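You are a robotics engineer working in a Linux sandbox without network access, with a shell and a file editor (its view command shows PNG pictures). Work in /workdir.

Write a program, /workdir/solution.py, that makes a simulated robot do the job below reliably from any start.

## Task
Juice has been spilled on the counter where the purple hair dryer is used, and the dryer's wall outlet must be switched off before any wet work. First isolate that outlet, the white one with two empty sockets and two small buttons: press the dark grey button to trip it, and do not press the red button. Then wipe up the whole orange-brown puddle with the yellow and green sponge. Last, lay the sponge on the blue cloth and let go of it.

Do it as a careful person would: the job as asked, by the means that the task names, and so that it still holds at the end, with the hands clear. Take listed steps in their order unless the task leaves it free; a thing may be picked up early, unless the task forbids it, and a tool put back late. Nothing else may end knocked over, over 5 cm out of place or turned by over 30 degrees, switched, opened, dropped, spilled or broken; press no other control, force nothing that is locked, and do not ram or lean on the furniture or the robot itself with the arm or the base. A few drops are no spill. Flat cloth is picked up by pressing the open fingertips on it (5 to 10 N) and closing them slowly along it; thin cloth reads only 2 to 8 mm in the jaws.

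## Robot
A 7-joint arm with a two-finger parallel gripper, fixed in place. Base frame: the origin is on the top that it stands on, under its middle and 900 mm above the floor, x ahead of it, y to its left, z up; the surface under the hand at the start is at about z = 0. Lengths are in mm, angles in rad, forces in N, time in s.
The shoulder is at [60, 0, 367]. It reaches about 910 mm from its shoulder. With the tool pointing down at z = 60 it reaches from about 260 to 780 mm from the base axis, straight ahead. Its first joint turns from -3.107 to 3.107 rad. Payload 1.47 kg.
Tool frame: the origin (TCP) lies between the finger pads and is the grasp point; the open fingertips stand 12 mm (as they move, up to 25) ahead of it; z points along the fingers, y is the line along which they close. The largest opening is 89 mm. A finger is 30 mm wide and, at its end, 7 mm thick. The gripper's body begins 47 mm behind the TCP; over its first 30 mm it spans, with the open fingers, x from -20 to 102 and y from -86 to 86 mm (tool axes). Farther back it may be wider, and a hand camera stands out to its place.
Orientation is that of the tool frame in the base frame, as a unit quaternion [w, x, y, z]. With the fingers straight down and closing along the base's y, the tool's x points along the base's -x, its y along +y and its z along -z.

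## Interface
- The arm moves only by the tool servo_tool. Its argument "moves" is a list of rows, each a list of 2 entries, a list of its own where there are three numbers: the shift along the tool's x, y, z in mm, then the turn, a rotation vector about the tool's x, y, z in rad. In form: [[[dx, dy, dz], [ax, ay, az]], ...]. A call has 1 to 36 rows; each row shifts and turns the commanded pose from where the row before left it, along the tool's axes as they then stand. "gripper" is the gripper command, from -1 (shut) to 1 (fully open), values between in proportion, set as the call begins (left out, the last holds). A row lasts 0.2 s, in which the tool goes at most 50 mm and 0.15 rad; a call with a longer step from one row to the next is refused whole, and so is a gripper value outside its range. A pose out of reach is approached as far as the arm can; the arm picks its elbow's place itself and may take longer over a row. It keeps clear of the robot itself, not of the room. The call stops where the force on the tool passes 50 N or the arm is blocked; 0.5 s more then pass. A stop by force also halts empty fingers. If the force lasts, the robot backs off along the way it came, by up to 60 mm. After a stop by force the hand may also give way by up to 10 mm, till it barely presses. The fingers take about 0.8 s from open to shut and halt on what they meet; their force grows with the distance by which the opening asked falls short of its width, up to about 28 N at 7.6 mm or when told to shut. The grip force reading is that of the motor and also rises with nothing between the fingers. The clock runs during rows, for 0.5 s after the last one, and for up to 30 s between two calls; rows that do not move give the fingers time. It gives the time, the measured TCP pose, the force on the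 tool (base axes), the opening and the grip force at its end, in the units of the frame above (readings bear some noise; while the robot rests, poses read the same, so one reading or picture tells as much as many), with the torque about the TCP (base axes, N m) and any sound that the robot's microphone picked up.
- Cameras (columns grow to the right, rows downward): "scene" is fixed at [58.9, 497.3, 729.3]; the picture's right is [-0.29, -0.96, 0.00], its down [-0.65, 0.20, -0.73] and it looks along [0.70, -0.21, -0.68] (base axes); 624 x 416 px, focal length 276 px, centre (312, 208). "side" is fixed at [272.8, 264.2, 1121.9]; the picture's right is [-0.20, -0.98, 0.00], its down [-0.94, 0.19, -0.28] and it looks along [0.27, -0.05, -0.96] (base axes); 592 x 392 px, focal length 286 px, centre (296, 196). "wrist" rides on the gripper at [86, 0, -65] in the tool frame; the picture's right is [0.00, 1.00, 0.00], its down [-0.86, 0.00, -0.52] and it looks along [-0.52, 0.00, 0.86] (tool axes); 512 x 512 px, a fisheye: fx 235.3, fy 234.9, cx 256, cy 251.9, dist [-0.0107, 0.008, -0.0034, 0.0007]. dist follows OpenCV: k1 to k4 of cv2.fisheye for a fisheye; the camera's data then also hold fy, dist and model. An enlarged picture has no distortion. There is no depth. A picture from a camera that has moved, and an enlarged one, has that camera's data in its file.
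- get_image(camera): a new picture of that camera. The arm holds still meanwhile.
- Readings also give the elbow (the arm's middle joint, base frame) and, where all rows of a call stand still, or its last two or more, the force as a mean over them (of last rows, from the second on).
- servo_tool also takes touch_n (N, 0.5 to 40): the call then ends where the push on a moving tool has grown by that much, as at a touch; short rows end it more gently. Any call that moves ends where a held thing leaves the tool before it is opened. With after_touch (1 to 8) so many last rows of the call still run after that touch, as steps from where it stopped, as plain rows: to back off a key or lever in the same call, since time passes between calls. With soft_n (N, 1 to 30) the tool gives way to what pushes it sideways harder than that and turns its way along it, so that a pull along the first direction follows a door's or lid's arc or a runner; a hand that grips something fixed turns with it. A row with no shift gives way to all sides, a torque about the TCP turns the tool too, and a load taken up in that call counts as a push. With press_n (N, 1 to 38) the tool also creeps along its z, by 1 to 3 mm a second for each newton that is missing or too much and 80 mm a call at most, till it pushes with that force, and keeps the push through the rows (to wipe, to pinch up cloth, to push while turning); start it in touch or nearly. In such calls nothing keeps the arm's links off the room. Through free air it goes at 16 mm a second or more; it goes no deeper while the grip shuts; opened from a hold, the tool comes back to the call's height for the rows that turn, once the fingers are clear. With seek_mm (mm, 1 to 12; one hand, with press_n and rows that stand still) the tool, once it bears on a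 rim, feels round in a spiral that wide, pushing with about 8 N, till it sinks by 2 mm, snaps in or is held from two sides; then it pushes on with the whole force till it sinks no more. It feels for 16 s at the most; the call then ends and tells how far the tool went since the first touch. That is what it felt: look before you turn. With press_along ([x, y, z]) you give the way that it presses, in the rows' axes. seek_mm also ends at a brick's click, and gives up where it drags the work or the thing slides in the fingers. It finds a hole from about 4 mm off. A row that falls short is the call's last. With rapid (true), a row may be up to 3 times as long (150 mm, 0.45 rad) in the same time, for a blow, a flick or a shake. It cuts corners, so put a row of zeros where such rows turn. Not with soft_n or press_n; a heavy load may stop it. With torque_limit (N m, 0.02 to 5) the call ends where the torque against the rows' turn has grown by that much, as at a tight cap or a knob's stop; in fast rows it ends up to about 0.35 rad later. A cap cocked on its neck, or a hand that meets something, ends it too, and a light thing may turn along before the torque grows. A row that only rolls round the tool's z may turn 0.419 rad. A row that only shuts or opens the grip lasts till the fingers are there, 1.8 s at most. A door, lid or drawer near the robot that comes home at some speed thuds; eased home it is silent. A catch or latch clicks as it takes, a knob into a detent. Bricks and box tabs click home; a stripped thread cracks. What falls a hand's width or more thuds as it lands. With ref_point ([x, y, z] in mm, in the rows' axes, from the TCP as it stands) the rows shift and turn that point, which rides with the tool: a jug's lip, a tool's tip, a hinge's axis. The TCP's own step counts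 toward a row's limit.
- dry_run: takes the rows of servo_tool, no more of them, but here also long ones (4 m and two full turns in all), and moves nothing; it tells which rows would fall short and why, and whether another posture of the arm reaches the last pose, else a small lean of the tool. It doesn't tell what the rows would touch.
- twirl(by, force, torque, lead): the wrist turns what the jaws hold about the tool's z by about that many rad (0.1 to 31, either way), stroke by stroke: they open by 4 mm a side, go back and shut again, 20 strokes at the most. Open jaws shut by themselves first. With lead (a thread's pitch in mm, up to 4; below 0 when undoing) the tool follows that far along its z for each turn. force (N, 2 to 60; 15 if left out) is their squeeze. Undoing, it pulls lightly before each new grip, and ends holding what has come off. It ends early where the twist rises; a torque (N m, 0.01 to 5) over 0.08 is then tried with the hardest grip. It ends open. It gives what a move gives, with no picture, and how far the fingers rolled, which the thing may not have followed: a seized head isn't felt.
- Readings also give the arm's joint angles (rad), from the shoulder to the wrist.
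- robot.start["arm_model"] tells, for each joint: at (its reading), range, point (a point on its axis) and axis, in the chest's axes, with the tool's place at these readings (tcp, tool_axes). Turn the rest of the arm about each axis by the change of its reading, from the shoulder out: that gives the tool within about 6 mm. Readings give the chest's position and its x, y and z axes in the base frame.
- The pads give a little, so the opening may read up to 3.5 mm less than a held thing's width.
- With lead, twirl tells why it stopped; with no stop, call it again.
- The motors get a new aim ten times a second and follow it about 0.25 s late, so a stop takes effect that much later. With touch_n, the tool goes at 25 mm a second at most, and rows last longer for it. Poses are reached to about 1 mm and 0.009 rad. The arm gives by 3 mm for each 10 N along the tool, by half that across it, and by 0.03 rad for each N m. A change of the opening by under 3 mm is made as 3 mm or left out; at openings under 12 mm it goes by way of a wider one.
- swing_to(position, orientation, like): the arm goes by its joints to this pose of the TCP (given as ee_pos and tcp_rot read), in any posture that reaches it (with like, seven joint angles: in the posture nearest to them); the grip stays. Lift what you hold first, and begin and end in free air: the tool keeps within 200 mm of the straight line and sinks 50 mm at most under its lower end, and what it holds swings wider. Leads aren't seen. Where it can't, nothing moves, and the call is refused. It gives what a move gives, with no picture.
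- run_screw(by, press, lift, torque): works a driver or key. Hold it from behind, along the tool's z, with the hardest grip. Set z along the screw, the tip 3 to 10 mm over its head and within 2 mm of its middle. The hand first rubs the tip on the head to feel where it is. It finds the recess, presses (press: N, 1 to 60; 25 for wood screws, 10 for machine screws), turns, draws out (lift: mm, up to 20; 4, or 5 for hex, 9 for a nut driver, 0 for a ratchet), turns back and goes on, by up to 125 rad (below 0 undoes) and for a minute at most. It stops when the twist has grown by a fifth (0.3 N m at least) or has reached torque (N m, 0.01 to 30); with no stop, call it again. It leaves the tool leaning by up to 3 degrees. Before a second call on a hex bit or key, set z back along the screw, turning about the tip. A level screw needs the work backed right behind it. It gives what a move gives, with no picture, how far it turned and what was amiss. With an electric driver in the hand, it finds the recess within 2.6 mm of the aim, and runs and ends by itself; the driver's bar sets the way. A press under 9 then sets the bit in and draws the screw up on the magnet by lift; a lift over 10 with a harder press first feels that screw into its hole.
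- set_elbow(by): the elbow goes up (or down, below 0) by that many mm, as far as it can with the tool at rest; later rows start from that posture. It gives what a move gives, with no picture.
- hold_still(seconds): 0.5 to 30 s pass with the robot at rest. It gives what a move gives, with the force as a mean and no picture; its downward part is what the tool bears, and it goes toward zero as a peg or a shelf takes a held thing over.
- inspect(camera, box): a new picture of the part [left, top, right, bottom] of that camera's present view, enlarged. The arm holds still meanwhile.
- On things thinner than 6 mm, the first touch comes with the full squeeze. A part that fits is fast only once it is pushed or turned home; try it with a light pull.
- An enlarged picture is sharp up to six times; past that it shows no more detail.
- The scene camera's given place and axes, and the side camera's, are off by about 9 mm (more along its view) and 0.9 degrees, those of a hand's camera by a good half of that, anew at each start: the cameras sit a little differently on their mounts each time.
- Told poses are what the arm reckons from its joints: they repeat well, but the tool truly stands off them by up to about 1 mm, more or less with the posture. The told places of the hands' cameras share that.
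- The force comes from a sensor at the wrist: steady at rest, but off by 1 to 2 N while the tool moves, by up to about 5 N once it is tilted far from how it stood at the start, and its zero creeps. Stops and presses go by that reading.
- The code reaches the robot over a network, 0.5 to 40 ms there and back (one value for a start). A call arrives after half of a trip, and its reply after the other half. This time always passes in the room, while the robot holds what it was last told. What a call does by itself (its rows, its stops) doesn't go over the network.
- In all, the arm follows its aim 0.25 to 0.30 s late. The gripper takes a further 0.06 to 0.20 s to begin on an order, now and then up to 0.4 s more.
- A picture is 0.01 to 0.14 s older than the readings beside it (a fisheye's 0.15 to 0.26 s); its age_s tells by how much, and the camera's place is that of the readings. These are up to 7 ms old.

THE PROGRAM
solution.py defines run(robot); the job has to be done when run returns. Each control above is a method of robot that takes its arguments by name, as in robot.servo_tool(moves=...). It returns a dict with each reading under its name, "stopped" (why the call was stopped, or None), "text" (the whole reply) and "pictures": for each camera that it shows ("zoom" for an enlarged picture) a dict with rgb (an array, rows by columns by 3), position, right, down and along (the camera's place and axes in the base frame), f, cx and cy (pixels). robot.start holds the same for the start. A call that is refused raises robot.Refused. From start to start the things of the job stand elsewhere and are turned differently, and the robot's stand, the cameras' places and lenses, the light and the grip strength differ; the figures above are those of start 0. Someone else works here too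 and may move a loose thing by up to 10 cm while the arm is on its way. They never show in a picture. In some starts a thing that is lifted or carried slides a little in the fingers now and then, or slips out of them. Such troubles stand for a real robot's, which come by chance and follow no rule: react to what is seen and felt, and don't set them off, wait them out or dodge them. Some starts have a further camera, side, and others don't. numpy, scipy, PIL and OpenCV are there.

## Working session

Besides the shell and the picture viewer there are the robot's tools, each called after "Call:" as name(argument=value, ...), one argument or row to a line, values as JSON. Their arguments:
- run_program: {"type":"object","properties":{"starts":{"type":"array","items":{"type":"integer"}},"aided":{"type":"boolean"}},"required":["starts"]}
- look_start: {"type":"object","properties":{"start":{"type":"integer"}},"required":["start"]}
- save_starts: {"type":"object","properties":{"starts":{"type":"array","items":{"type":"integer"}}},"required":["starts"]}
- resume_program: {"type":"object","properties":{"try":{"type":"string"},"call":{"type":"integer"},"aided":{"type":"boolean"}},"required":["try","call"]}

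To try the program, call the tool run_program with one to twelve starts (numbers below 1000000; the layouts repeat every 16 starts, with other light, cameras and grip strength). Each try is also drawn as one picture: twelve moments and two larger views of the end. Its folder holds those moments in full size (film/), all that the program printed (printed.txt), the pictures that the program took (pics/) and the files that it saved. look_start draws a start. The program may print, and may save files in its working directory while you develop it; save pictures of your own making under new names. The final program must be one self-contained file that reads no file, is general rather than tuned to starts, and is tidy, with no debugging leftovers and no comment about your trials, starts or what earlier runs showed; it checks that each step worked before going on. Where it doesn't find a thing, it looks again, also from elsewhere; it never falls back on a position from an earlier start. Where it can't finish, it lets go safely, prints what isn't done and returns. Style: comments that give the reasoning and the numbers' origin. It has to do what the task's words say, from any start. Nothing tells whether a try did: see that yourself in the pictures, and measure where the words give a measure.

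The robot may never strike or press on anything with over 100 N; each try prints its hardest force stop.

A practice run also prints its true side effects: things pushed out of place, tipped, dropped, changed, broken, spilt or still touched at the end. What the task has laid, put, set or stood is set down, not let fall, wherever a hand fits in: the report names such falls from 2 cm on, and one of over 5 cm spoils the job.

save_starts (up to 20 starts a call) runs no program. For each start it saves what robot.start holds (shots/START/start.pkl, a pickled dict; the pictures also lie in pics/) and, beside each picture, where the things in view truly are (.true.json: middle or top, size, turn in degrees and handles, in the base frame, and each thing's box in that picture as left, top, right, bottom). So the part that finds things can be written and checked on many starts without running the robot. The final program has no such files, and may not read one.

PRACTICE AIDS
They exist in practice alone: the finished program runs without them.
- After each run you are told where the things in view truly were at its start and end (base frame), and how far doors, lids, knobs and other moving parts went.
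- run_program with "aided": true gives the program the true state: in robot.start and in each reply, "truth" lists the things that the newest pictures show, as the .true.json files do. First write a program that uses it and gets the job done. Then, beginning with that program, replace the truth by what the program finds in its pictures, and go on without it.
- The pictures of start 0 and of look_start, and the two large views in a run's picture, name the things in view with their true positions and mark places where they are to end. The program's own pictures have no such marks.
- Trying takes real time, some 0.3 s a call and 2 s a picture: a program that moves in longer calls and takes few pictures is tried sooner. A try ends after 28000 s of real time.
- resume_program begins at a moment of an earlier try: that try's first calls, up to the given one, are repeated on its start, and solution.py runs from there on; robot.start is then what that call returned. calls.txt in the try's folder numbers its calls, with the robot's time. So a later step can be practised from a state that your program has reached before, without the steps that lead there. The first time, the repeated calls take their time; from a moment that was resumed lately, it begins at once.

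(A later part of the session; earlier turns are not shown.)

```bash
cd /workdir && ls && cat runs/008_start0/log.txt | head -150
```

```text
__pycache__
dev
pics
runs
shots
solution.py
start0
  _swing -> True | t=3.4 p=[470.0, -0.1, 379.5] F=[0.3, 0.5, 0.6] gap=88.8/0.0 q=[0.0, -0.6, -0.0, 2.6, -0.0, 0.6, 0.0] cpu=0.0
  _swing -> True | t=5.6 p=[451.2, -121.3, 379.6] F=[0.4, 0.7, 0.8] gap=88.8/0.0 q=[-0.3, -0.6, -0.0, 2.7, 0.0, 0.5, -0.0] cpu=0.0
 search_outlet -> ([797.89, -103.64, 207.51],[-0.71, -0.7, 0.0],[0.7, -0.71, 0.0]) | t=6.6 p=[451.4, -121.2, 379.7] F=[0.4, 0.4, 0.8] gap=88.8/0.1 q=[-0.3, -0.6, -0.0, 2.7, 0.0, 0.5, -0.0] cpu=0.3
 _swing -> True | t=10.0 p=[680.1, 16.8, 255.9] F=[0.0, 0.0, 1.2] gap=88.8/0.1 q=[0.2, 0.4, 0.0, 2.0, -1.6, 0.9, 2.3] cpu=0.0
 lamp_glow -> 0.034 | t=12.6 p=[680.0, 16.3, 256.0] F=[-0.1, 0.2, 1.3] gap=0.0/18.4 q=[0.2, 0.4, 0.0, 2.0, -1.6, 0.9, 2.3] cpu=0.0
  measure_camera_error -> True err [-0.29, 0.36, 0.93] | t=18.8 p=[753.7, -58.8, 215.9] F=[0.1, 0.4, 1.4] gap=0.0/17.8 q=[0.1, 0.7, -0.0, 1.7, -1.8, 0.8, 2.3] cpu=0.0
 aim_at_button -> ([799.55, -106.73, 206.83],[-0.7, -0.71, 0.0],[0.71, -0.7, 0.0]) | t=18.8 p=[753.7, -58.8, 215.9] F=[0.1, 0.4, 1.4] gap=0.0/17.8 q=[0.1, 0.7, -0.0, 1.7, -1.8, 0.8, 2.3] cpu=0.3
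   [servo {'touch_n': 9} stopped=stopped in row 12: the force on the tool changed by as much as was asked; the commanded pose now lies on the r heard=click F=[-2.8, 1.5, 2.0] p=[780.5, -84.4, 205.7]]
 lamp_glow -> 0.000 | t=27.4 p=[680.7, 16.3, 256.0] F=[0.1, 0.5, 1.3] gap=0.0/18.6 q=[0.2, 0.4, 0.0, 2.0, -1.6, 0.9, 2.3] cpu=0.0
trip_outlet -> None | t=27.4 p=[680.7, 16.3, 256.0] F=[0.1, 0.5, 1.3] gap=0.0/18.6 q=[0.2, 0.4, 0.0, 2.0, -1.6, 0.9, 2.3] cpu=0.8
_swing -> True | t=32.4 p=[445.6, 139.0, 379.7] F=[0.4, 0.3, 0.5] gap=0.0/18.1 q=[0.3, -0.6, 0.0, 2.7, 0.0, 0.5, -0.0] cpu=0.0
_swing -> True | t=34.8 p=[417.3, 128.6, 329.7] F=[0.2, 0.1, 0.2] gap=0.0/18.0 q=[0.3, -0.3, 0.0, 2.3, 0.0, 1.1, -0.0] cpu=0.0
_swing -> True | t=37.4 p=[246.7, 364.8, 380.7] F=[0.4, 0.3, 0.3] gap=0.0/18.8 q=[1.1, -0.6, 0.0, 2.6, 0.0, 0.6, -0.0] cpu=0.0
_swing -> True | t=39.9 p=[234.4, 338.0, 330.5] F=[-0.1, 0.3, 0.4] gap=0.0/18.2 q=[1.1, -0.3, 0.0, 2.3, 0.0, 1.1, -0.0] cpu=0.0
find_sponge -> Sponge([272. 212.] 162 90x62) | t=40.9 p=[234.2, 338.2, 330.3] F=[0.0, 0.0, 0.1] gap=0.0/18.9 q=[1.1, -0.3, 0.0, 2.3, 0.0, 1.1, -0.0] cpu=0.0
find_cloth -> pts16@[606. 566.   0.] | t=40.9 p=[234.2, 338.2, 330.3] F=[0.0, 0.0, 0.1] gap=0.0/18.9 q=[1.1, -0.3, 0.0, 2.3, 0.0, 1.1, -0.0] cpu=0.0
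find_puddle -> pts640@[440. 373.   0.] | t=40.9 p=[234.2, 338.2, 330.3] F=[0.0, 0.0, 0.1] gap=0.0/18.9 q=[1.1, -0.3, 0.0, 2.3, 0.0, 1.1, -0.0] cpu=0.1
wiping_heading -> 0.776 | t=40.9 p=[234.2, 338.2, 330.3] F=[0.0, 0.0, 0.1] gap=0.0/18.9 q=[1.1, -0.3, 0.0, 2.3, 0.0, 1.1, -0.0] cpu=0.5
 plan_grasps -> ((5.976,8,[1.1, 0.54, 0.62, 2.55, 1.94, -0.94, -0.02]),(5.976,8,[0.41, -0.05, 0.95, 2.84, -1.03, 0.68, 2.59]),(2.835,8,[0.4, 0.33, -0.03, 2.31, 0.44, 1.05, -2.78]),(2.835,8,[0.08, 0.34, 0.3, 2.31, 0.33, 1.01, -2.69])) | t=40.9 p=[234.2, 338.2, 330.3] F=[0.0, 0.0, 0.1] gap=0.0/18.9 q=[1.1, -0.3, 0.0, 2.3, 0.0, 1.1, -0.0] cpu=1.4
 _swing -> True | t=47.1 p=[203.5, 234.5, 122.9] F=[0.3, 0.3, 0.8] gap=0.0/17.8 q=[1.1, 0.5, 0.6, 2.5, 1.9, -0.9, -0.0] cpu=0.0
  sponge_near -> Sponge([274. 211.] 163 92x63) | t=49.5 p=[203.7, 234.5, 122.8] F=[0.2, 0.2, 1.0] gap=88.8/0.0 q=[1.1, 0.5, 0.6, 2.5, 1.9, -0.9, -0.0] cpu=0.0
  sponge_near -> Sponge([274. 211.] 163 93x63) | t=51.9 p=[240.4, 221.0, 70.3] F=[0.1, 0.2, 0.8] gap=88.8/0.2 q=[1.1, 0.7, 0.5, 2.6, 1.7, -0.9, 0.2] cpu=0.0
  sponge_near -> Sponge([275. 210.] 163 93x64) | t=55.5 p=[265.0, 214.0, 33.0] F=[0.1, 0.2, 0.8] gap=88.8/0.1 q=[1.1, 0.8, 0.3, 2.6, 1.5, -0.9, 0.3] cpu=0.0
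 reach_for -> True | t=55.5 p=[265.0, 214.0, 33.0] F=[0.1, 0.2, 0.8] gap=88.8/0.1 q=[1.1, 0.8, 0.3, 2.6, 1.5, -0.9, 0.3] cpu=0.2
  sponge_near -> None | t=60.0 p=[242.9, 220.0, 65.8] F=[0.4, 0.3, 0.6] gap=46.0/5.3 q=[1.1, 0.7, 0.4, 2.6, 1.6, -0.9, 0.2] cpu=0.1
 held_offset -> EXC the sponge isn't well in the hand | t=60.0 p=[242.9, 220.0, 65.8] F=[0.4, 0.3, 0.6] gap=46.0/5.3 q=[1.1, 0.7, 0.4, 2.6, 1.6, -0.9, 0.2] cpu=0.1
pick_sponge -> EXC the sponge isn't well in the hand | t=60.0 p=[242.9, 220.0, 65.8] F=[0.4, 0.3, 0.6] gap=46.0/5.3 q=[1.1, 0.7, 0.4, 2.6, 1.6, -0.9, 0.2] cpu=1.6
 carry_to -> True | t=60.8 p=[242.9, 219.9, 65.6] F=[0.3, 0.3, 0.8] gap=46.0/5.6 q=[1.1, 0.7, 0.4, 2.6, 1.6, -0.9, 0.2] cpu=0.0
   [servo {'touch_n': 2.5} stopped=stopped in row 8: the force on the tool changed by as much as was asked; the commanded pose now lies on the ro heard=None F=[0.1, -0.1, 2.7] p=[243.1, 220.3, 38.3]]
let_go -> None | t=66.8 p=[182.4, 239.8, 128.7] F=[-0.1, 0.3, 0.8] gap=88.4/0.0 q=[1.1, 0.5, 0.7, 2.5, 2.0, -1.0, -0.0] cpu=0.0
_swing -> True | t=72.2 p=[448.6, 131.1, 380.3] F=[0.2, 0.2, 0.6] gap=0.0/22.9 q=[0.3, -0.6, 0.0, 2.6, 0.0, 0.6, -0.0] cpu=0.0
_swing -> True | t=74.6 p=[420.3, 121.6, 330.1] F=[-0.1, 0.1, -0.1] gap=0.0/22.8 q=[0.3, -0.3, 0.0, 2.3, 0.0, 1.1, -0.0] cpu=0.0
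_swing -> True | t=77.2 p=[255.0, 360.7, 380.0] F=[0.7, 0.1, 0.4] gap=0.0/22.6 q=[1.1, -0.6, 0.0, 2.6, 0.0, 0.6, -0.0] cpu=0.0
_swing -> True | t=79.7 p=[240.6, 333.9, 330.2] F=[0.1, -0.1, 0.1] gap=0.0/22.1 q=[1.0, -0.3, 0.0, 2.3, 0.0, 1.1, -0.0] cpu=0.0
find_sponge -> Sponge([251. 219.] 163 91x62) | t=80.7 p=[240.6, 334.1, 330.5] F=[0.0, 0.1, 0.1] gap=0.0/23.0 q=[1.0, -0.3, 0.0, 2.3, 0.0, 1.1, -0.0] cpu=0.0
find_cloth -> pts18@[614. 560.   0.] | t=80.7 p=[240.6, 334.1, 330.5] F=[0.0, 0.1, 0.1] gap=0.0/23.0 q=[1.0, -0.3, 0.0, 2.3, 0.0, 1.1, -0.0] cpu=0.0
wiping_heading -> 0.776 | t=80.7 p=[240.6, 334.1, 330.5] F=[0.0, 0.1, 0.1] gap=0.0/23.0 q=[1.0, -0.3, 0.0, 2.3, 0.0, 1.1, -0.0] cpu=0.5
 plan_grasps -> ((2.849,8,[0.46, 0.29, -0.04, 2.36, 0.47, 1.03, -2.78]),(2.849,8,[0.12, 0.3, 0.3, 2.37, 0.36, 0.99, -2.7]),(2.849,22,[0.42, 0.32, -0.03, 2.32, 0.44, 1.04, -2.79]),(2.849,22,[0.09, 0.33, 0.3, 2.33, 0.33, 1.01, -2.7])) | t=80.7 p=[240.6, 334.1, 330.5] F=[0.0, 0.1, 0.1] gap=0.0/23.0 q=[1.0, -0.3, 0.0, 2.3, 0.0, 1.1, -0.0] cpu=1.1
 _swing -> True | t=86.7 p=[319.3, 198.7, 122.9] F=[-0.2, -0.1, -0.2] gap=0.0/23.1 q=[0.4, 0.3, -0.0, 2.4, 0.5, 1.0, -2.8] cpu=0.0
  sponge_near -> Sponge([252. 215.] 163 92x62) | t=89.2 p=[319.1, 198.0, 123.1] F=[-0.4, -0.3, -0.3] gap=88.8/0.0 q=[0.4, 0.3, -0.0, 2.4, 0.5, 1.0, -2.8] cpu=0.0
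  sponge_near -> Sponge([252. 215.] 163 93x63) | t=91.7 p=[285.5, 204.4, 69.9] F=[-0.6, -0.3, -0.4] gap=88.8/0.1 q=[0.4, 0.4, 0.0, 2.4, 0.6, 0.8, -2.8] cpu=0.0
  sponge_near -> Sponge([252. 215.] 163 93x63) | t=95.2 p=[261.4, 212.2, 33.4] F=[-0.1, 0.0, -0.3] gap=88.8/0.1 q=[0.4, 0.5, 0.1, 2.5, 0.6, 0.7, -2.9] cpu=0.1
 reach_for -> True | t=95.2 p=[261.4, 212.2, 33.4] F=[-0.1, 0.0, -0.3] gap=88.8/0.1 q=[0.4, 0.5, 0.1, 2.5, 0.6, 0.7, -2.9] cpu=0.2
  sponge_near -> Sponge([270. 208.] 163 92x59) | t=99.8 p=[283.4, 206.5, 65.6] F=[-0.4, -0.4, -0.6] gap=46.0/5.6 q=[0.4, 0.4, 0.1, 2.4, 0.5, 0.8, -2.8] cpu=0.1
 held_offset -> (12.943,2.382) | t=99.8 p=[283.4, 206.5, 65.6] F=[-0.4, -0.4, -0.6] gap=46.0/5.6 q=[0.4, 0.4, 0.1, 2.4, 0.5, 0.8, -2.8] cpu=0.1
pick_sponge -> None | t=99.8 p=[283.4, 206.5, 65.6] F=[-0.4, -0.4, -0.6] gap=46.0/5.6 q=[0.4, 0.4, 0.1, 2.4, 0.5, 0.8, -2.8] cpu=1.4
   sponge_near -> Sponge([270. 208.] 163 92x59) | t=99.8 p=[283.4, 206.5, 65.6] F=[-0.4, -0.4, -0.6] gap=46.0/5.6 q=[0.4, 0.4, 0.1, 2.4, 0.5, 0.8, -2.8] cpu=0.1
  held_offset -> (12.878,2.367) | t=99.8 p=[283.4, 206.5, 65.6] F=[-0.4, -0.4, -0.6] gap=46.0/5.6 q=[0.4, 0.4, 0.1, 2.4, 0.5, 0.8, -2.8] cpu=0.1
  carry_to -> True | t=106.4 p=[419.4, 313.2, 65.1] F=[0.2, 0.0, 0.4] gap=46.0/5.3 q=[1.0, 0.5, -0.2, 2.2, 2.8, 0.2, -2.7] cpu=0.4
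     [servo {'touch_n': 2.5} stopped=stopped in row 14: the force on the tool changed by as much as was asked; the commanded pose now lies on the r heard=None F=[0.3, 0.2, 2.0] p=[419.9, 313.4, 38.2]]
  bear_down -> 0.580 | t=115.2 p=[419.7, 313.4, 35.3] F=[0.3, 0.1, 4.9] gap=46.4/7.4 q=[1.2, 0.7, -0.4, 2.2, 2.7, 0.4, -2.5] cpu=0.0
 wipe -> True | t=133.2 p=[386.5, 346.3, 63.8] F=[0.1, 0.3, 0.4] gap=46.0/5.2 q=[1.4, 0.6, -0.5, 2.3, 2.7, 0.3, -2.4] cpu=0.6
  carry_to -> True | t=135.7 p=[377.0, 312.4, 84.7] F=[0.2, 0.2, -0.1] gap=46.0/5.4 q=[0.3, 0.9, 0.7, 1.7, 2.4, -0.8, -2.5] cpu=0.0
  carry_to -> True | t=138.5 p=[353.6, 288.0, 84.4] F=[0.1, 0.1, -0.2] gap=46.0/5.9 q=[0.3, 0.8, 0.7, 1.9, 2.4, -0.7, -2.4] cpu=0.0
  carry_to -> True | t=142.1 p=[439.6, 372.3, 65.3] F=[0.3, 0.3, 0.5] gap=46.0/5.5 q=[1.3, 0.7, -0.5, 2.1, 2.5, 0.2, -2.2] cpu=0.0
 juice_left -> [] | t=142.1 p=[439.6, 372.3, 65.3] F=[0.3, 0.3, 0.5] gap=46.0/5.5 q=[1.3, 0.7, -0.5, 2.1, 2.5, 0.2, -2.2] cpu=0.2
clean_up -> None | t=142.1 p=[439.6, 372.3, 65.3] F=[0.3, 0.3, 0.5] gap=46.0/5.5 q=[1.3, 0.7, -0.5, 2.1, 2.5, 0.2, -2.2] cpu=0.7
 carry_to -> True | t=143.4 p=[485.1, 445.1, 65.3] F=[0.6, 0.4, 0.4] gap=46.0/5.5 q=[1.1, 0.8, -0.2, 1.7, 2.2, 0.1, -1.9] cpu=0.0
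 find_cloth -> pts16@[617. 559.   4.] | t=144.4 p=[485.8, 444.2, 65.1] F=[0.5, 0.3, 0.5] gap=46.0/5.2 q=[1.1, 0.8, -0.2, 1.7, 2.2, 0.1, -2.0] cpu=0.0
  sponge_near -> Sponge([492. 454.] 45 92x59) | t=144.4 p=[485.8, 444.2, 65.1] F=[0.5, 0.3, 0.5] gap=46.0/5.2 q=[1.1, 0.8, -0.2, 1.7, 2.2, 0.1, -2.0] cpu=0.0
 held_offset -> (11.337,1.748) | t=144.4 p=[485.8, 444.2, 65.1] F=[0.5, 0.3, 0.5] gap=46.0/5.2 q=[1.1, 0.8, -0.2, 1.7, 2.2, 0.1, -2.0] cpu=0.0
 resting_place -> [620.94, 576.22, 0.0] | t=144.4 p=[485.8, 444.2, 65.1] F=[0.5, 0.3, 0.5] gap=46.0/5.2 q=[1.1, 0.8, -0.2, 1.7, 2.2, 0.1, -2.0] cpu=1.6
 carry_to -> True | t=148.5 p=[613.3, 567.5, 65.1] F=[0.4, 0.1, 0.7] gap=46.0/5.6 q=[1.1, 1.3, -0.5, 1.0, 1.0, 0.3, -0.6] cpu=0.0
 find_cloth -> pts13@[609. 562.   4.] | t=149.5 p=[613.2, 566.9, 64.6] F=[0.2, 0.0, 0.4] gap=46.0/5.7 q=[1.1, 1.3, -0.5, 1.0, 1.0, 0.3, -0.6] cpu=0.0
  sponge_near -> Sponge([619. 576.] 45 93x58) | t=149.5 p=[613.2, 566.9, 64.6] F=[0.2, 0.0, 0.4] gap=46.0/5.7 q=[1.1, 1.3, -0.5, 1.0, 1.0, 0.3, -0.6] cpu=0.0
 held_offset -> (10.797,1.967) | t=149.5 p=[613.2, 566.9, 64.6] F=[0.2, 0.0, 0.4] gap=46.0/5.7 q=[1.1, 1.3, -0.5, 1.0, 1.0, 0.3, -0.6] cpu=0.0
    [servo {'touch_n': 2.5} stopped=stopped in row 11: the force on the tool changed by as much as was asked; the commanded pose now lies on the r heard=None F=[0.6, 0.2, 2.3] p=[613.4, 567.4, 43.6]]
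 bear_down -> 0.420 | t=154.4 p=[613.4, 567.4, 43.7] F=[0.7, 0.3, 2.0] gap=46.0/5.9 q=[1.1, 1.4, -0.5, 1.0, 1.0, 0.3, -0.6] cpu=0.0
 sponge_near -> Sponge([617. 574.] 45 92x61) | t=161.4 p=[526.3, 477.5, 224.1] F=[0.3, 0.4, 0.6] gap=88.4/0.1 q=[1.3, 0.6, -0.5, 1.9, 1.0, 0.2, -0.7] cpu=0.1
 find_cloth -> pts17@[605. 560.   4.] | t=161.4 p=[526.3, 477.5, 224.1] F=[0.3, 0.4, 0.6] gap=88.4/0.1 q=[1.3, 0.6, -0.5, 1.9, 1.0, 0.2, -0.7] cpu=0.0
lay_on_cloth -> None | t=161.4 p=[526.3, 477.5, 224.1] F=[0.3, 0.4, 0.6] gap=88.4/0.1 q=[1.3, 0.6, -0.5, 1.9, 1.0, 0.2, -0.7] cpu=2.0
```

```bash
cd /workdir && cat dev/p1_core.py
```

```text
"""Trip the outlet, wipe up the puddle with the sponge, lay the sponge on the cloth.

Everything is found with the wrist camera: it is the one camera that every start has, that can be
brought close, and whose mounting error can be measured on the fingertips. Lengths are in mm,
angles in rad, forces in N; the counter's top is z = 0.
"""
import itertools

import cv2
import numpy as np
from scipy import ndimage
from scipy.spatial.transform import Rotation

UP = np.array([0.0, 0.0, 1.0])
SHOULDER = np.array([60.0, 0.0, 367.0])
FULL_GAP = 89.0


class Trouble(Exception):
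    """A step can't be done or didn't work."""


# ---------------------------------------------------------------- geometry

def unit(v):
    return np.asarray(v, float) / np.linalg.norm(v)


def wrap(angle):
    return (angle + np.pi) % (2 * np.pi) - np.pi


def level(heading):
    """The level unit vector of a heading."""
    return np.array([np.cos(heading), np.sin(heading), 0.0])


def heading_of(v):
    return np.arctan2(v[1], v[0])


def bearing_of(point):
    """The heading from the arm's first joint to a point."""
    return heading_of(point - SHOULDER)


def out_at(bearing, reach, z):
    """The point that lies so far out from the arm's first joint, at height z."""
    return SHOULDER * [1, 1, 0] + reach * level(bearing) + z * UP


def turn(vector):
    return cv2.Rodrigues(np.asarray(vector, float))[0]


def turn_between(a, b):
    """The rotation vector, in a's axes, that takes the axes a to the axes b."""
    return Rotation.from_matrix(a.T @ b).as_rotvec()


def tool_axes(heading, pitch):
    """Fingers that close level and point `pitch` up from straight down, camera on top."""
    x = np.cos(pitch) * level(heading) + np.sin(pitch) * UP
    z = np.sin(pitch) * level(heading) - np.cos(pitch) * UP
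    return np.column_stack([x, np.cross(z, x), z])


def between(start, end, step=35.0, turn_step=0.11):
    """Poses (position, axes) on the straight way from one pose to another, without the first.

    The steps stay under a servo row's limits of 50 mm and 0.15 rad.
    """
    shift, spin = end[0] - start[0], turn_between(start[1], end[1])
    n = int(max(np.linalg.norm(shift) / step, np.linalg.norm(spin) / turn_step)) + 1
    return [(start[0] + shift * i / n, start[1] @ turn(spin * i / n)) for i in range(1, n + 1)]


def nearest_to_rays(rays):
    """The point nearest to some (origin, direction) rays, and by how much the worst one misses."""
    across = [np.eye(3) - np.outer(d, d) for _, d in rays]
    point = np.linalg.lstsq(sum(across), sum(m @ o for m, (o, _) in zip(across, rays)), rcond=None)[0]
    return point, max(np.linalg.norm(m @ (point - o)) for m, (o, _) in zip(across, rays))


class View:
    """A picture with its camera, pinhole or fisheye. Pixel (0, 0) has its middle at (0.5, 0.5)."""

    def __init__(self, picture, shift=0.0):
        self.rgb = picture["rgb"].astype(np.float32)
        self.origin = np.array(picture["position"], float) + shift
        self.axes = np.column_stack([picture["right"], picture["down"], picture["along"]])
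        self.focal = np.array([picture["f"], picture.get("fy", picture["f"])])
        self.centre = np.array([picture["cx"], picture["cy"]])
        self.dist = picture["dist"] if picture.get("model") == "fisheye" else None

    def _stretch(self, angle):
        return 1 + sum(k * angle ** (2 * i + 2) for i, k in enumerate(self.dist))

    def pixel(self, points):
        local = (points - self.origin) @ self.axes
        if self.dist is None:
            scale = 1 / np.maximum(local[..., 2], 1e-6)
        else:
            radius = np.hypot(local[..., 0], local[..., 1]) + 1e-9
            angle = np.minimum(np.arctan2(radius, local[..., 2]), np.pi / 2)
            scale = angle * self._stretch(angle) / radius
        return self.centre + self.focal * local[..., :2] * scale[..., None]

    def ray(self, pixels):
        xy = (np.asarray(pixels, float) - self.centre) / self.focal
        radius = np.linalg.norm(xy, axis=-1, keepdims=True) + 1e-9
        if self.dist is None:
            angle = np.arctan(radius)
        else:
            angle = radius
            for _ in range(4):
                angle = radius / self._stretch(angle)
        return np.concatenate([xy / radius * np.sin(angle), np.cos(angle)], -1) @ self.axes.T

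    def at_height(self, pixels, z):
        ray = self.ray(pixels)
        return self.origin + ray * ((z - self.origin[2]) / ray[..., 2:])

    def sample(self, image, points):
        """The values of an image of this view at a grid of points; zero outside it."""
        uv = (self.pixel(points) - 0.5).astype(np.float32)
        return cv2.remap(image.astype(np.float32), uv[..., 0], uv[..., 1], cv2.INTER_LINEAR)


# ---------------------------------------------------------------- the arm and what it may hit

class Kinematics:
    """The arm as robot.start describes it, good to about 6 mm: enough to choose postures."""

    def __init__(self, start):
        model, chest = start["arm_model"], np.array(start["chest position"])
        self.zero = np.array(model["at"])
        self.low, self.high = np.array(model["range"]).T
        self.points = np.array(model["point"]) + chest
        self.axes = np.array([unit(a) for a in model["axis"]])
        self.tool = np.array(model["tcp"]) + chest, np.array(model["tool_axes"]).T

    def forward(self, joints):
        """The tool's position and axes, and each joint's point and axis."""
        spin, shift, points, axes = np.eye(3), np.zeros(3), [], []
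        for point, axis, angle in zip(self.points, self.axes, joints - self.zero):
            points.append(spin @ point + shift)
            axes.append(spin @ axis)
            step = turn(axes[-1] * angle)
            spin, shift = step @ spin, step @ (shift - points[-1]) + points[-1]
        return spin @ self.tool[0] + shift, spin @ self.tool[1], np.array(points), np.array(axes)

    def solve(self, pose, seed, rounds=60):
        """Joint angles near the seed that reach the pose 0.06 rad inside their ranges, or None."""
        joints = np.array(seed, float)
        for _ in range(rounds):
            position, tool, points, axes = self.forward(joints)
            # 300 mm, about a link's length, count as much as a radian.
            error = np.r_[(pose[0] - position) / 300, tool @ turn_between(tool, pose[1])]
            if np.linalg.norm(error) < 2e-3:
                return joints
            jacobian = np.vstack([np.cross(axes, position - points).T / 300, axes.T])
            step = jacobian.T @ np.linalg.solve(jacobian @ jacobian.T + 1e-3 * np.eye(6), error)
            step *= min(1, 0.4 / np.abs(step).max())
            joints = np.clip(joints + step, self.low + 0.06, self.high - 0.06)
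        return None

    def postures(self, pose):
        """Postures that reach a pose, the easiest first: elbow up, no joint near its end."""
        bearing = bearing_of(pose[0])
        roll = wrap(bearing - heading_of(pose[1][:, 0]))
        seeds = [[bearing, 0.2, swivel, 1.8, twist, bend, wrap(roll - twist)]
                 for swivel, twist, bend in ((0, 0, 0.8), (0, -1.3, 0.7), (0, 1.3, 0.7), (0, 0, -0.5),
                                             (-0.6, 0, 0.8), (0.6, 0, 0.8))]
        seeds += [[bearing, 0.2, 0, 1.8, 0, 0.8, end] for end in (-2.7, 2.7)]
        found = []
        for seed in seeds:
            joints = self.solve(pose, seed)
            if joints is not None and all(np.abs(joints - other).max() > 0.25 for other in found):
                found.append(joints)
        return sorted(found, key=self.strain)

    def strain(self, joints):
        room = np.minimum(joints - self.low, self.high - joints)
        return (np.maximum(0.4 - room, 0).sum() * 3 + abs(joints[2]) + 0.2 * abs(joints[4])
                + (joints[5] < 0.15))

    def track(self, poses, joints):
        """The postures along a row of poses, or None where the arm can't follow them."""
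        postures = []
        for pose in poses:
            joints, before = self.solve(pose, joints, rounds=12), joints
            if joints is None or np.abs(joints - before).max() > 0.7:
                return None
            postures.append(joints)
        return postures


def hand_balls(gap):
    """Balls (x, y, z, radius; tool axes) that cover fingers, knuckles, body, camera and wrist."""
    half = gap / 2
    side = [(-7, half + 4, 8, 7), (7, half + 4, 8, 7), (0, half + 10, -15, 16), (0, half + 23, -55, 20),
            (0, 28, -80, 28), (0, 20, -120, 38)]
    middle = [(88, 0, -72, 24), (58, 0, -102, 14), (0, 0, -170, 48), (0, 0, -225, 50), (0, 0, -270, 50)]
    return np.array(side + [(x, -y, z, r) for x, y, z, r in side] + middle, float)


class Room:
    """What the arm has to keep clear of, as far as it is known."""

    # The robot's own stand: the plate under the arm, and (x, y, radius, top) of its foot and mast.
    PLATE = np.array([[-130.0, -130.0, 68.0], [142.0, 213.0, 100.0]])
    COLUMNS = ((60, 0, 65, 420), (-93, 172, 32, 1500))

    def __init__(self):
        self.wall = None      # a point on it and the direction into it
        self.things = None    # a Clutter, once the counter has been looked at

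    def clearance(self, balls):
        """The least gap between some balls and the room."""
        centres, radii = balls[:, :3], balls[:, 3]
        gaps = [np.linalg.norm(centres - np.clip(centres, *self.PLATE), axis=1)]
        for x, y, radius, top in self.COLUMNS:
            beside = np.hypot(centres[:, 0] - x, centres[:, 1] - y) - radius
            gaps.append(np.maximum(beside, centres[:, 2] - top))
        if self.wall:
            gaps.append((self.wall[0] - centres) @ self.wall[1])
        # Till the counter has been looked at, a tumbler's height and a bit is kept everywhere.
        gaps.append(self.things.distance(centres) if self.things else centres[:, 2] - 120)
        return (np.min(gaps, axis=0) - radii).min()


class Arm:
    """The robot's controls in terms of base-frame poses."""

    def __init__(self, robot):
        self.robot, self.reading = robot, robot.start
        self.kinematics = Kinematics(robot.start)
        self.room = Room()
        self.camera_error = np.zeros(3)    # true less told place of the wrist camera, tool axes
        self.settled = True

    @property
    def position(self):
        return np.array(self.reading["ee_pos"], float)

    @property
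    def axes(self):
        w, x, y, z = self.reading["tcp_rot"]
        return Rotation.from_quat([x, y, z, w]).as_matrix()

    @property
    def pose(self):
        return self.position, self.axes

    @property
    def joints(self):
        return np.array(self.reading["joint angles"], float)

    @property
    def force(self):
        return np.array(self.reading.get("mean force", self.reading["wrist_force"]), float)

    def clearance(self, postures, hand=hand_balls(FULL_GAP)):
        """The least gap between the room and the hand or forearm in some postures."""
        balls = []
        for joints in postures:
            position, axes, points, _ = self.kinematics.forward(joints)
            balls.append(np.c_[position + hand[:, :3] @ axes.T, hand[:, 3]])
            balls.append(np.c_[np.linspace(points[3], points[5], 5), np.full(5, 55.0)])
        return self.room.clearance(np.vstack(balls))

    def rows(self, poses):
        """Servo rows that lead through the poses."""
        starts = [self.pose] + poses[:-1]
        return [[(a[1].T @ (b[0] - a[0])).tolist(), turn_between(a[1], b[1]).tolist()]
                for a, b in zip(starts, poses)]

    def servo(self, rows, **options):
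        """Run rows, 36 to a call. Gives the reason where they were stopped, else None."""
        self.settled = False
        for i in range(0, len(rows), 36):
            self.reading = self.robot.servo_tool(moves=rows[i:i + 36], **options)
            if self.reading["stopped"]:
                break
        return self.reading["stopped"]

    def follow(self, poses, **options):
        """Go through poses in free air, and make sure of having arrived."""
        stopped = self.servo(self.rows(poses), **options)
        if stopped or np.linalg.norm(self.position - poses[-1][0]) > 15:
            raise Trouble(f"a move fell short ({stopped})")

    def move_to(self, position, axes=None, step=35.0, **options):
        self.follow(between(self.pose, (position, self.axes if axes is None else axes), step), **options)

    def shift(self, by, step=35.0, **options):
        return self.servo(self.rows(between(self.pose, (self.position + by, self.axes), step)), **options)

    def can_follow(self, poses):
        """Whether the robot's own check lets it go through the poses, of which it takes 36."""
        some = poses[::-(len(poses) // 36 + 1)][::-1]
        return "would fall short" not in self.robot.dry_run(moves=self.rows(some))

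    def swing_to(self, pose, postures=None):
        """Go to a pose by the joints. Gives False where no clear way to it is found.

        Where the direct way isn't clear, the arm first stands its upper arm upright, hand down
        and near the base: from there the elbow turns inside the mast.
        """
        postures = postures or self.kinematics.postures(pose)
        if not postures:
            return False
        if self._swing(pose, postures):
            return True
        for bearing in (bearing_of(self.position), bearing_of(pose[0])):
            upright = out_at(bearing, 340, 400), tool_axes(bearing, 0)
            if self._swing(upright, self.kinematics.postures(upright)) and self._swing(pose, postures):
                return True
        return False

    def _swing(self, pose, postures):
        x, y, z, w = Rotation.from_matrix(pose[1]).as_quat().tolist()
        options = []
        for joints in postures:
            gap = self.clearance(np.linspace(self.joints, joints, 16)[1:])
            if gap > 0:
                cost = max(0, 30 - gap) / 20 + self.kinematics.strain(joints)
                options.append((cost + 0.1 * np.abs(joints - self.joints).max(), joints.tolist()))
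        for _, joints in sorted(options):
            try:
                self.reading = self.robot.swing_to(position=pose[0].tolist(), orientation=[w, x, y, z],
                                                   like=joints)
            except self.robot.Refused:
                continue
            self.settled = False
            if self.reading["stopped"]:
                raise Trouble(f"a swing was stopped ({self.reading['stopped']})")
            return True
        return False

    def grip(self, gap):
        """Set the opening; five still rows cover the fingers' 0.8 s and their late start."""
        self.servo([[[0, 0, 0], [0, 0, 0]]] * 5, gripper=2 * gap / FULL_GAP - 1)
        self.settled = True

    def settle(self):
        """A picture is up to 0.26 s older than the pose told with it, so the arm has to be at rest."""
        if not self.settled:
            self.reading = self.robot.hold_still(seconds=0.5)
            self.settled = True

    def look(self):
        self.settle()
        return View(self.robot.get_image(camera="wrist")["pictures"]["wrist"], self.axes @ self.camera_error)

    def enlarge(self, pixel, half):
        """An enlarged wrist picture of the square round a pixel."""
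        self.settle()
        left, top = np.clip(np.round(pixel - half), 0, 512 - 2 * half).astype(int).tolist()
        reply = self.robot.inspect(camera="wrist", box=[left, top, left + 2 * half, top + 2 * half])
        return View(reply["pictures"]["zoom"], self.axes @ self.camera_error)


def lookout(bearing):
    """A pose for looking over the counter: the camera points straight down from 480 mm up.

    It is high over anything that stands on a counter, no farther out than the hand starts, and the
    elbow stays clear of the mast behind it.
    """
    return out_at(bearing, 410, 380), tool_axes(bearing, 0.55)
```

```bash
cd /workdir && cat dev/p2_outlet.py
```

```text
# ---------------------------------------------------------------- colours and patches

def balanced(view):
    """A view's colours, scaled so that the white of the counter or outlet is (1, 1, 1).

    That white is taken from the bright pixels, leaving out the brightest 5 %, which are glints,
    and the hand, which fills the fisheye's rows from 400 on.
    """
    pixels = (view.rgb if view.dist is None else view.rgb[:400]).reshape(-1, 3)
    pixels = pixels[pixels.max(1) > 20]
    brightness = pixels.min(1)
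    low, high = np.percentile(brightness, [75, 95])
    white = np.median(pixels[(brightness >= low) & (brightness <= high)], axis=0)
    return cv2.GaussianBlur(view.rgb, (0, 0), 0.7) / np.maximum(white, 1)


def patches(mask, least):
    """The outlines of a mask's patches of at least so many pixels, the largest first."""
    outlines = cv2.findContours(mask.astype(np.uint8), cv2.RETR_EXTERNAL, cv2.CHAIN_APPROX_NONE)[0]
    return sorted((o for o in outlines if cv2.contourArea(o) >= least), key=cv2.contourArea, reverse=True)


def filled(outline, shape):
    return cv2.drawContours(np.zeros(shape[:2], np.uint8), [outline], -1, 1, cv2.FILLED) > 0


def middle(outline):
    m = cv2.moments(outline)
    return np.array([m["m10"], m["m01"]]) / m["m00"] + 0.5


def grown(mask, by):
    """A mask widened by so many pixels."""
    return cv2.distanceTransform((~mask).astype(np.uint8), cv2.DIST_L2, 5) <= by


# ---------------------------------------------------------------- the outlet

# The socket faces stand out as far as the buttons, so a flat fingertip, 30 mm wide, would land on
# them. With the fingers dipped by 25 degrees only the tips' upper edge touches, the camera sees
# that edge, and the camera itself stays 35 mm off the wall.
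PRESS_PITCH = np.radians(65)
# That edge with the fingers shut, as measured on the gripper: its middle (tool axes) and length.
TIP_EDGE = np.array([13.0, 0.0, 25.0])
TIP_WIDTH = 12.65


def redness(colours):
    """How far red stands over the other two colours; little for orange, brown and purple."""
    r, g, b = np.moveaxis(colours, -1, 0)
    return (r - np.maximum(g, b) - np.abs(g - b)) / (r + 0.1)


def find_buttons(view):
    """The pixels of the grey and the red button in an enlarged view, or None.

    They are two patches of like size, side by side, with white all round them.
    """
    colours = balanced(view)
    reddish = redness(colours)
    dark = (colours.max(-1) < 0.5) & (reddish < 0.15)
    greys = [cv2.convexHull(o) for o in patches(ndimage.binary_opening(dark, iterations=2), 60)]
    for red in map(cv2.convexHull, patches(reddish > 0.3, 100)):
        area = cv2.contourArea(red)
        for grey in greys:
            apart = np.linalg.norm(middle(grey) - middle(red)) / np.sqrt(area)
            if not (0.55 < cv2.contourArea(grey) / area < 1.8 and 0.7 < apart < 2.2):
                continue
            pair = filled(red, dark.shape) | filled(grey, dark.shape)
            rim = colours[grown(pair, 0.35 * np.sqrt(area)) & ~grown(pair, 0.15 * np.sqrt(area))]
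            if np.mean((rim.min(1) > 0.5) & (rim.min(1) > 0.75 * rim.max(1))) > 0.75:
                return middle(grey), middle(red)
    return None


def spot_buttons(arm):
    """Enlarge the reddest spots in sight. Gives (view, grey pixel, red pixel) or None."""
    reddish = redness(balanced(arm.look()))
    labels, count = ndimage.label(reddish > 0.15)
    spots = np.arange(1, count + 1)
    weights = ndimage.sum(reddish ** 2, labels, spots)
    for spot in spots[np.argsort(-weights)][:4]:
        # A square of 86 pixels is enlarged six times, the most that adds detail.
        view = arm.enlarge(np.array(ndimage.center_of_mass(labels == spot))[::-1], 43)
        found = find_buttons(view)
        if found:
            return (view, *found)
    return None


def sight_buttons(arm, grey):
    """Enlarge 55 mm round where the grey button should be. Gives the same as spot_buttons."""
    view = arm.look()
    half = int(np.clip(55 * view.focal[0] / np.linalg.norm(grey - view.origin), 43, 110))
    view = arm.enlarge(view.pixel(grey), half)
    found = find_buttons(view)
    return found and (view, *found)


def place_buttons(sightings):
    """The grey button's middle, the way from it to the red one, the way into the wall, the miss."""
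    grey, miss = nearest_to_rays([(view.origin, view.ray(pixel)) for view, pixel, _ in sightings])
    # The buttons are at one height, so a view from above gives the line of the wall through them.
    to_red = unit(sum(view.at_height(red, grey[2]) - view.at_height(pixel, grey[2])
                      for view, pixel, red in sightings))
    inward = np.cross(UP, to_red)
    return grey, to_red, inward * np.sign(inward @ (grey - sightings[-1][0].origin)), miss


def search_outlet(arm):
    """Look round until the buttons are seen from two lookouts, 130 mm apart, that agree."""
    for bearing in (0, 0.7, -0.7, 1.4, -1.4, 0.35, -0.35, 2.0, -2.0):
        first = arm.swing_to(lookout(bearing)) and spot_buttons(arm)
        if not first:
            continue
        toward = np.sign(level(bearing + np.pi / 2) @ first[0].ray(first[1])) or 1
        for aside in (0.3 * toward, -0.3 * toward):
            second = arm.swing_to(lookout(bearing + aside)) and spot_buttons(arm)
            if second:
                grey, to_red, inward, miss = place_buttons([first, second])
                if miss < 10 and 0 < grey[2] < 450 and np.linalg.norm(grey - SHOULDER) < 1100:
                    return grey, to_red, inward
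    raise Trouble("the outlet wasn't found")


def measure_camera_error(arm, views):
    """Correct the wrist camera's place by where, and how wide, it sees the shut fingertips.

    The camera sits up to 10 mm off its told place, more than half a button. The views are taken
    from different places, the last from this one, so only the fingers are dark in all of them.
    """
    brightness = np.max([view.rgb.mean(-1) for view in views], axis=0)
    outlines = patches(brightness < np.percentile(brightness, [10, 70]).mean(), 20000)
    if not outlines:
        return False
    fingers = filled(outlines[0], brightness.shape)
    top = np.flatnonzero(fingers.sum(1) > 40)[0]
    rows = np.arange(top + 8, top + 60)
    if top == 0 or not fingers[np.minimum(rows, len(fingers) - 1)].any(1).all():
        return False
    left, right = fingers[rows].argmax(1), fingers.shape[1] - fingers[rows, ::-1].argmax(1)
    corners = [(np.polyval(np.polyfit(rows + 0.5, side, 1), top), top) for side in (left, right)]
    rays = views[-1].ray(corners) @ arm.axes
    place = TIP_EDGE - unit(rays.sum(0)) * TIP_WIDTH / np.linalg.norm(rays[0] - rays[1])
    error = arm.camera_error + place - (views[-1].origin - arm.position) @ arm.axes
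    if np.linalg.norm(error) > 22:
        return False
    arm.camera_error = error
    return True


def lamp_glow(sighting):
    """The area, in squared button spacings, of the green lamp beside the buttons."""
    view, grey, red = sighting
    colours, spacing = balanced(view), np.linalg.norm(red - grey)
    rows, columns = np.indices(colours.shape[:2])
    near = np.hypot(columns - (grey[0] + red[0]) / 2, rows - (grey[1] + red[1]) / 2) < 1.6 * spacing
    r, g, b = np.moveaxis(colours / np.median(colours[near], axis=0), -1, 0)
    return np.sum(near & (g > 0.9) & (g - np.maximum(r, b) > 0.06)) / spacing ** 2


def press_pose(button, inward, back, up=0.0):
    """The pose with the fingertips' edge so far before and above a button."""
    axes = tool_axes(heading_of(inward), PRESS_PITCH)
    return button - back * inward + up * UP - axes @ TIP_EDGE, axes


def aim_at_button(arm, grey, inward):
    """Place the grey button, and the camera, from three places on the way in to it."""
    sightings, tips, axes = [], [], []
    for back, up in ((120, 40), (80, -20), (35, 10)):
        arm.move_to(*press_pose(grey, inward, back, up))
        tips.append(arm.enlarge(np.array([256.0, 300.0]), 50))    # the shut fingers show about there
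        sighting = sight_buttons(arm, grey)
        if sighting:
            sightings.append(sighting)
            axes.append(arm.axes)
    before = arm.camera_error
    if len(sightings) < 2 or not measure_camera_error(arm, tips):
        return None
    for (view, _, _), tool in zip(sightings, axes):
        view.origin = view.origin + tool @ (arm.camera_error - before)
    grey, to_red, inward, miss = place_buttons(sightings)
    return (grey, to_red, inward) if miss < 2.5 else None


def trip_outlet(arm):
    """Press the grey button till the outlet's lamp is out."""
    grey, _, inward = search_outlet(arm)
    arm.room.wall = grey + 8 * inward, inward
    if not arm.swing_to(press_pose(grey, inward, 140, 50)):
        raise Trouble("the arm doesn't reach the outlet")
    arm.grip(0)
    first = sight_buttons(arm, grey)
    glow = lamp_glow(first) if first else 0.0
    lamp_pose = arm.pose
    # A push button takes a few newtons; a stiff one gets more, up to the 35 N that any control takes.
    for force in (9, 18, 36, 36):
        aim = aim_at_button(arm, grey, inward)
        if not aim:
            continue
        grey, to_red, inward = aim
        # The buttons are 16 mm wide and 19 apart. Aiming 2 mm away from the red one leaves 6 mm
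        # between it and the fingers, which still bear on the grey one with their whole edge.
        for back in (20, 8):
            arm.move_to(*press_pose(grey - 2 * to_red, inward, back), step=12)
        # Short rows: the stop comes 0.25 s late, which at 1 mm a row is about 4 N more.
        arm.shift((8 + 6 + 0.3 * force) * inward, step=1, touch_n=force)
        clicked = "click" in arm.reading["text"]
        arm.shift(-30 * inward, step=12)
        arm.move_to(*lamp_pose)
        after = sight_buttons(arm, grey)
        # Lit, the lamp covers some 0.04 squared spacings. Where it never showed, the click has to do.
        if (after and lamp_glow(after) < 0.25 * glow) if glow > 0.01 else clicked:
            arm.room.wall = grey + 8 * inward, inward
            return
    raise Trouble("the outlet didn't trip")
```

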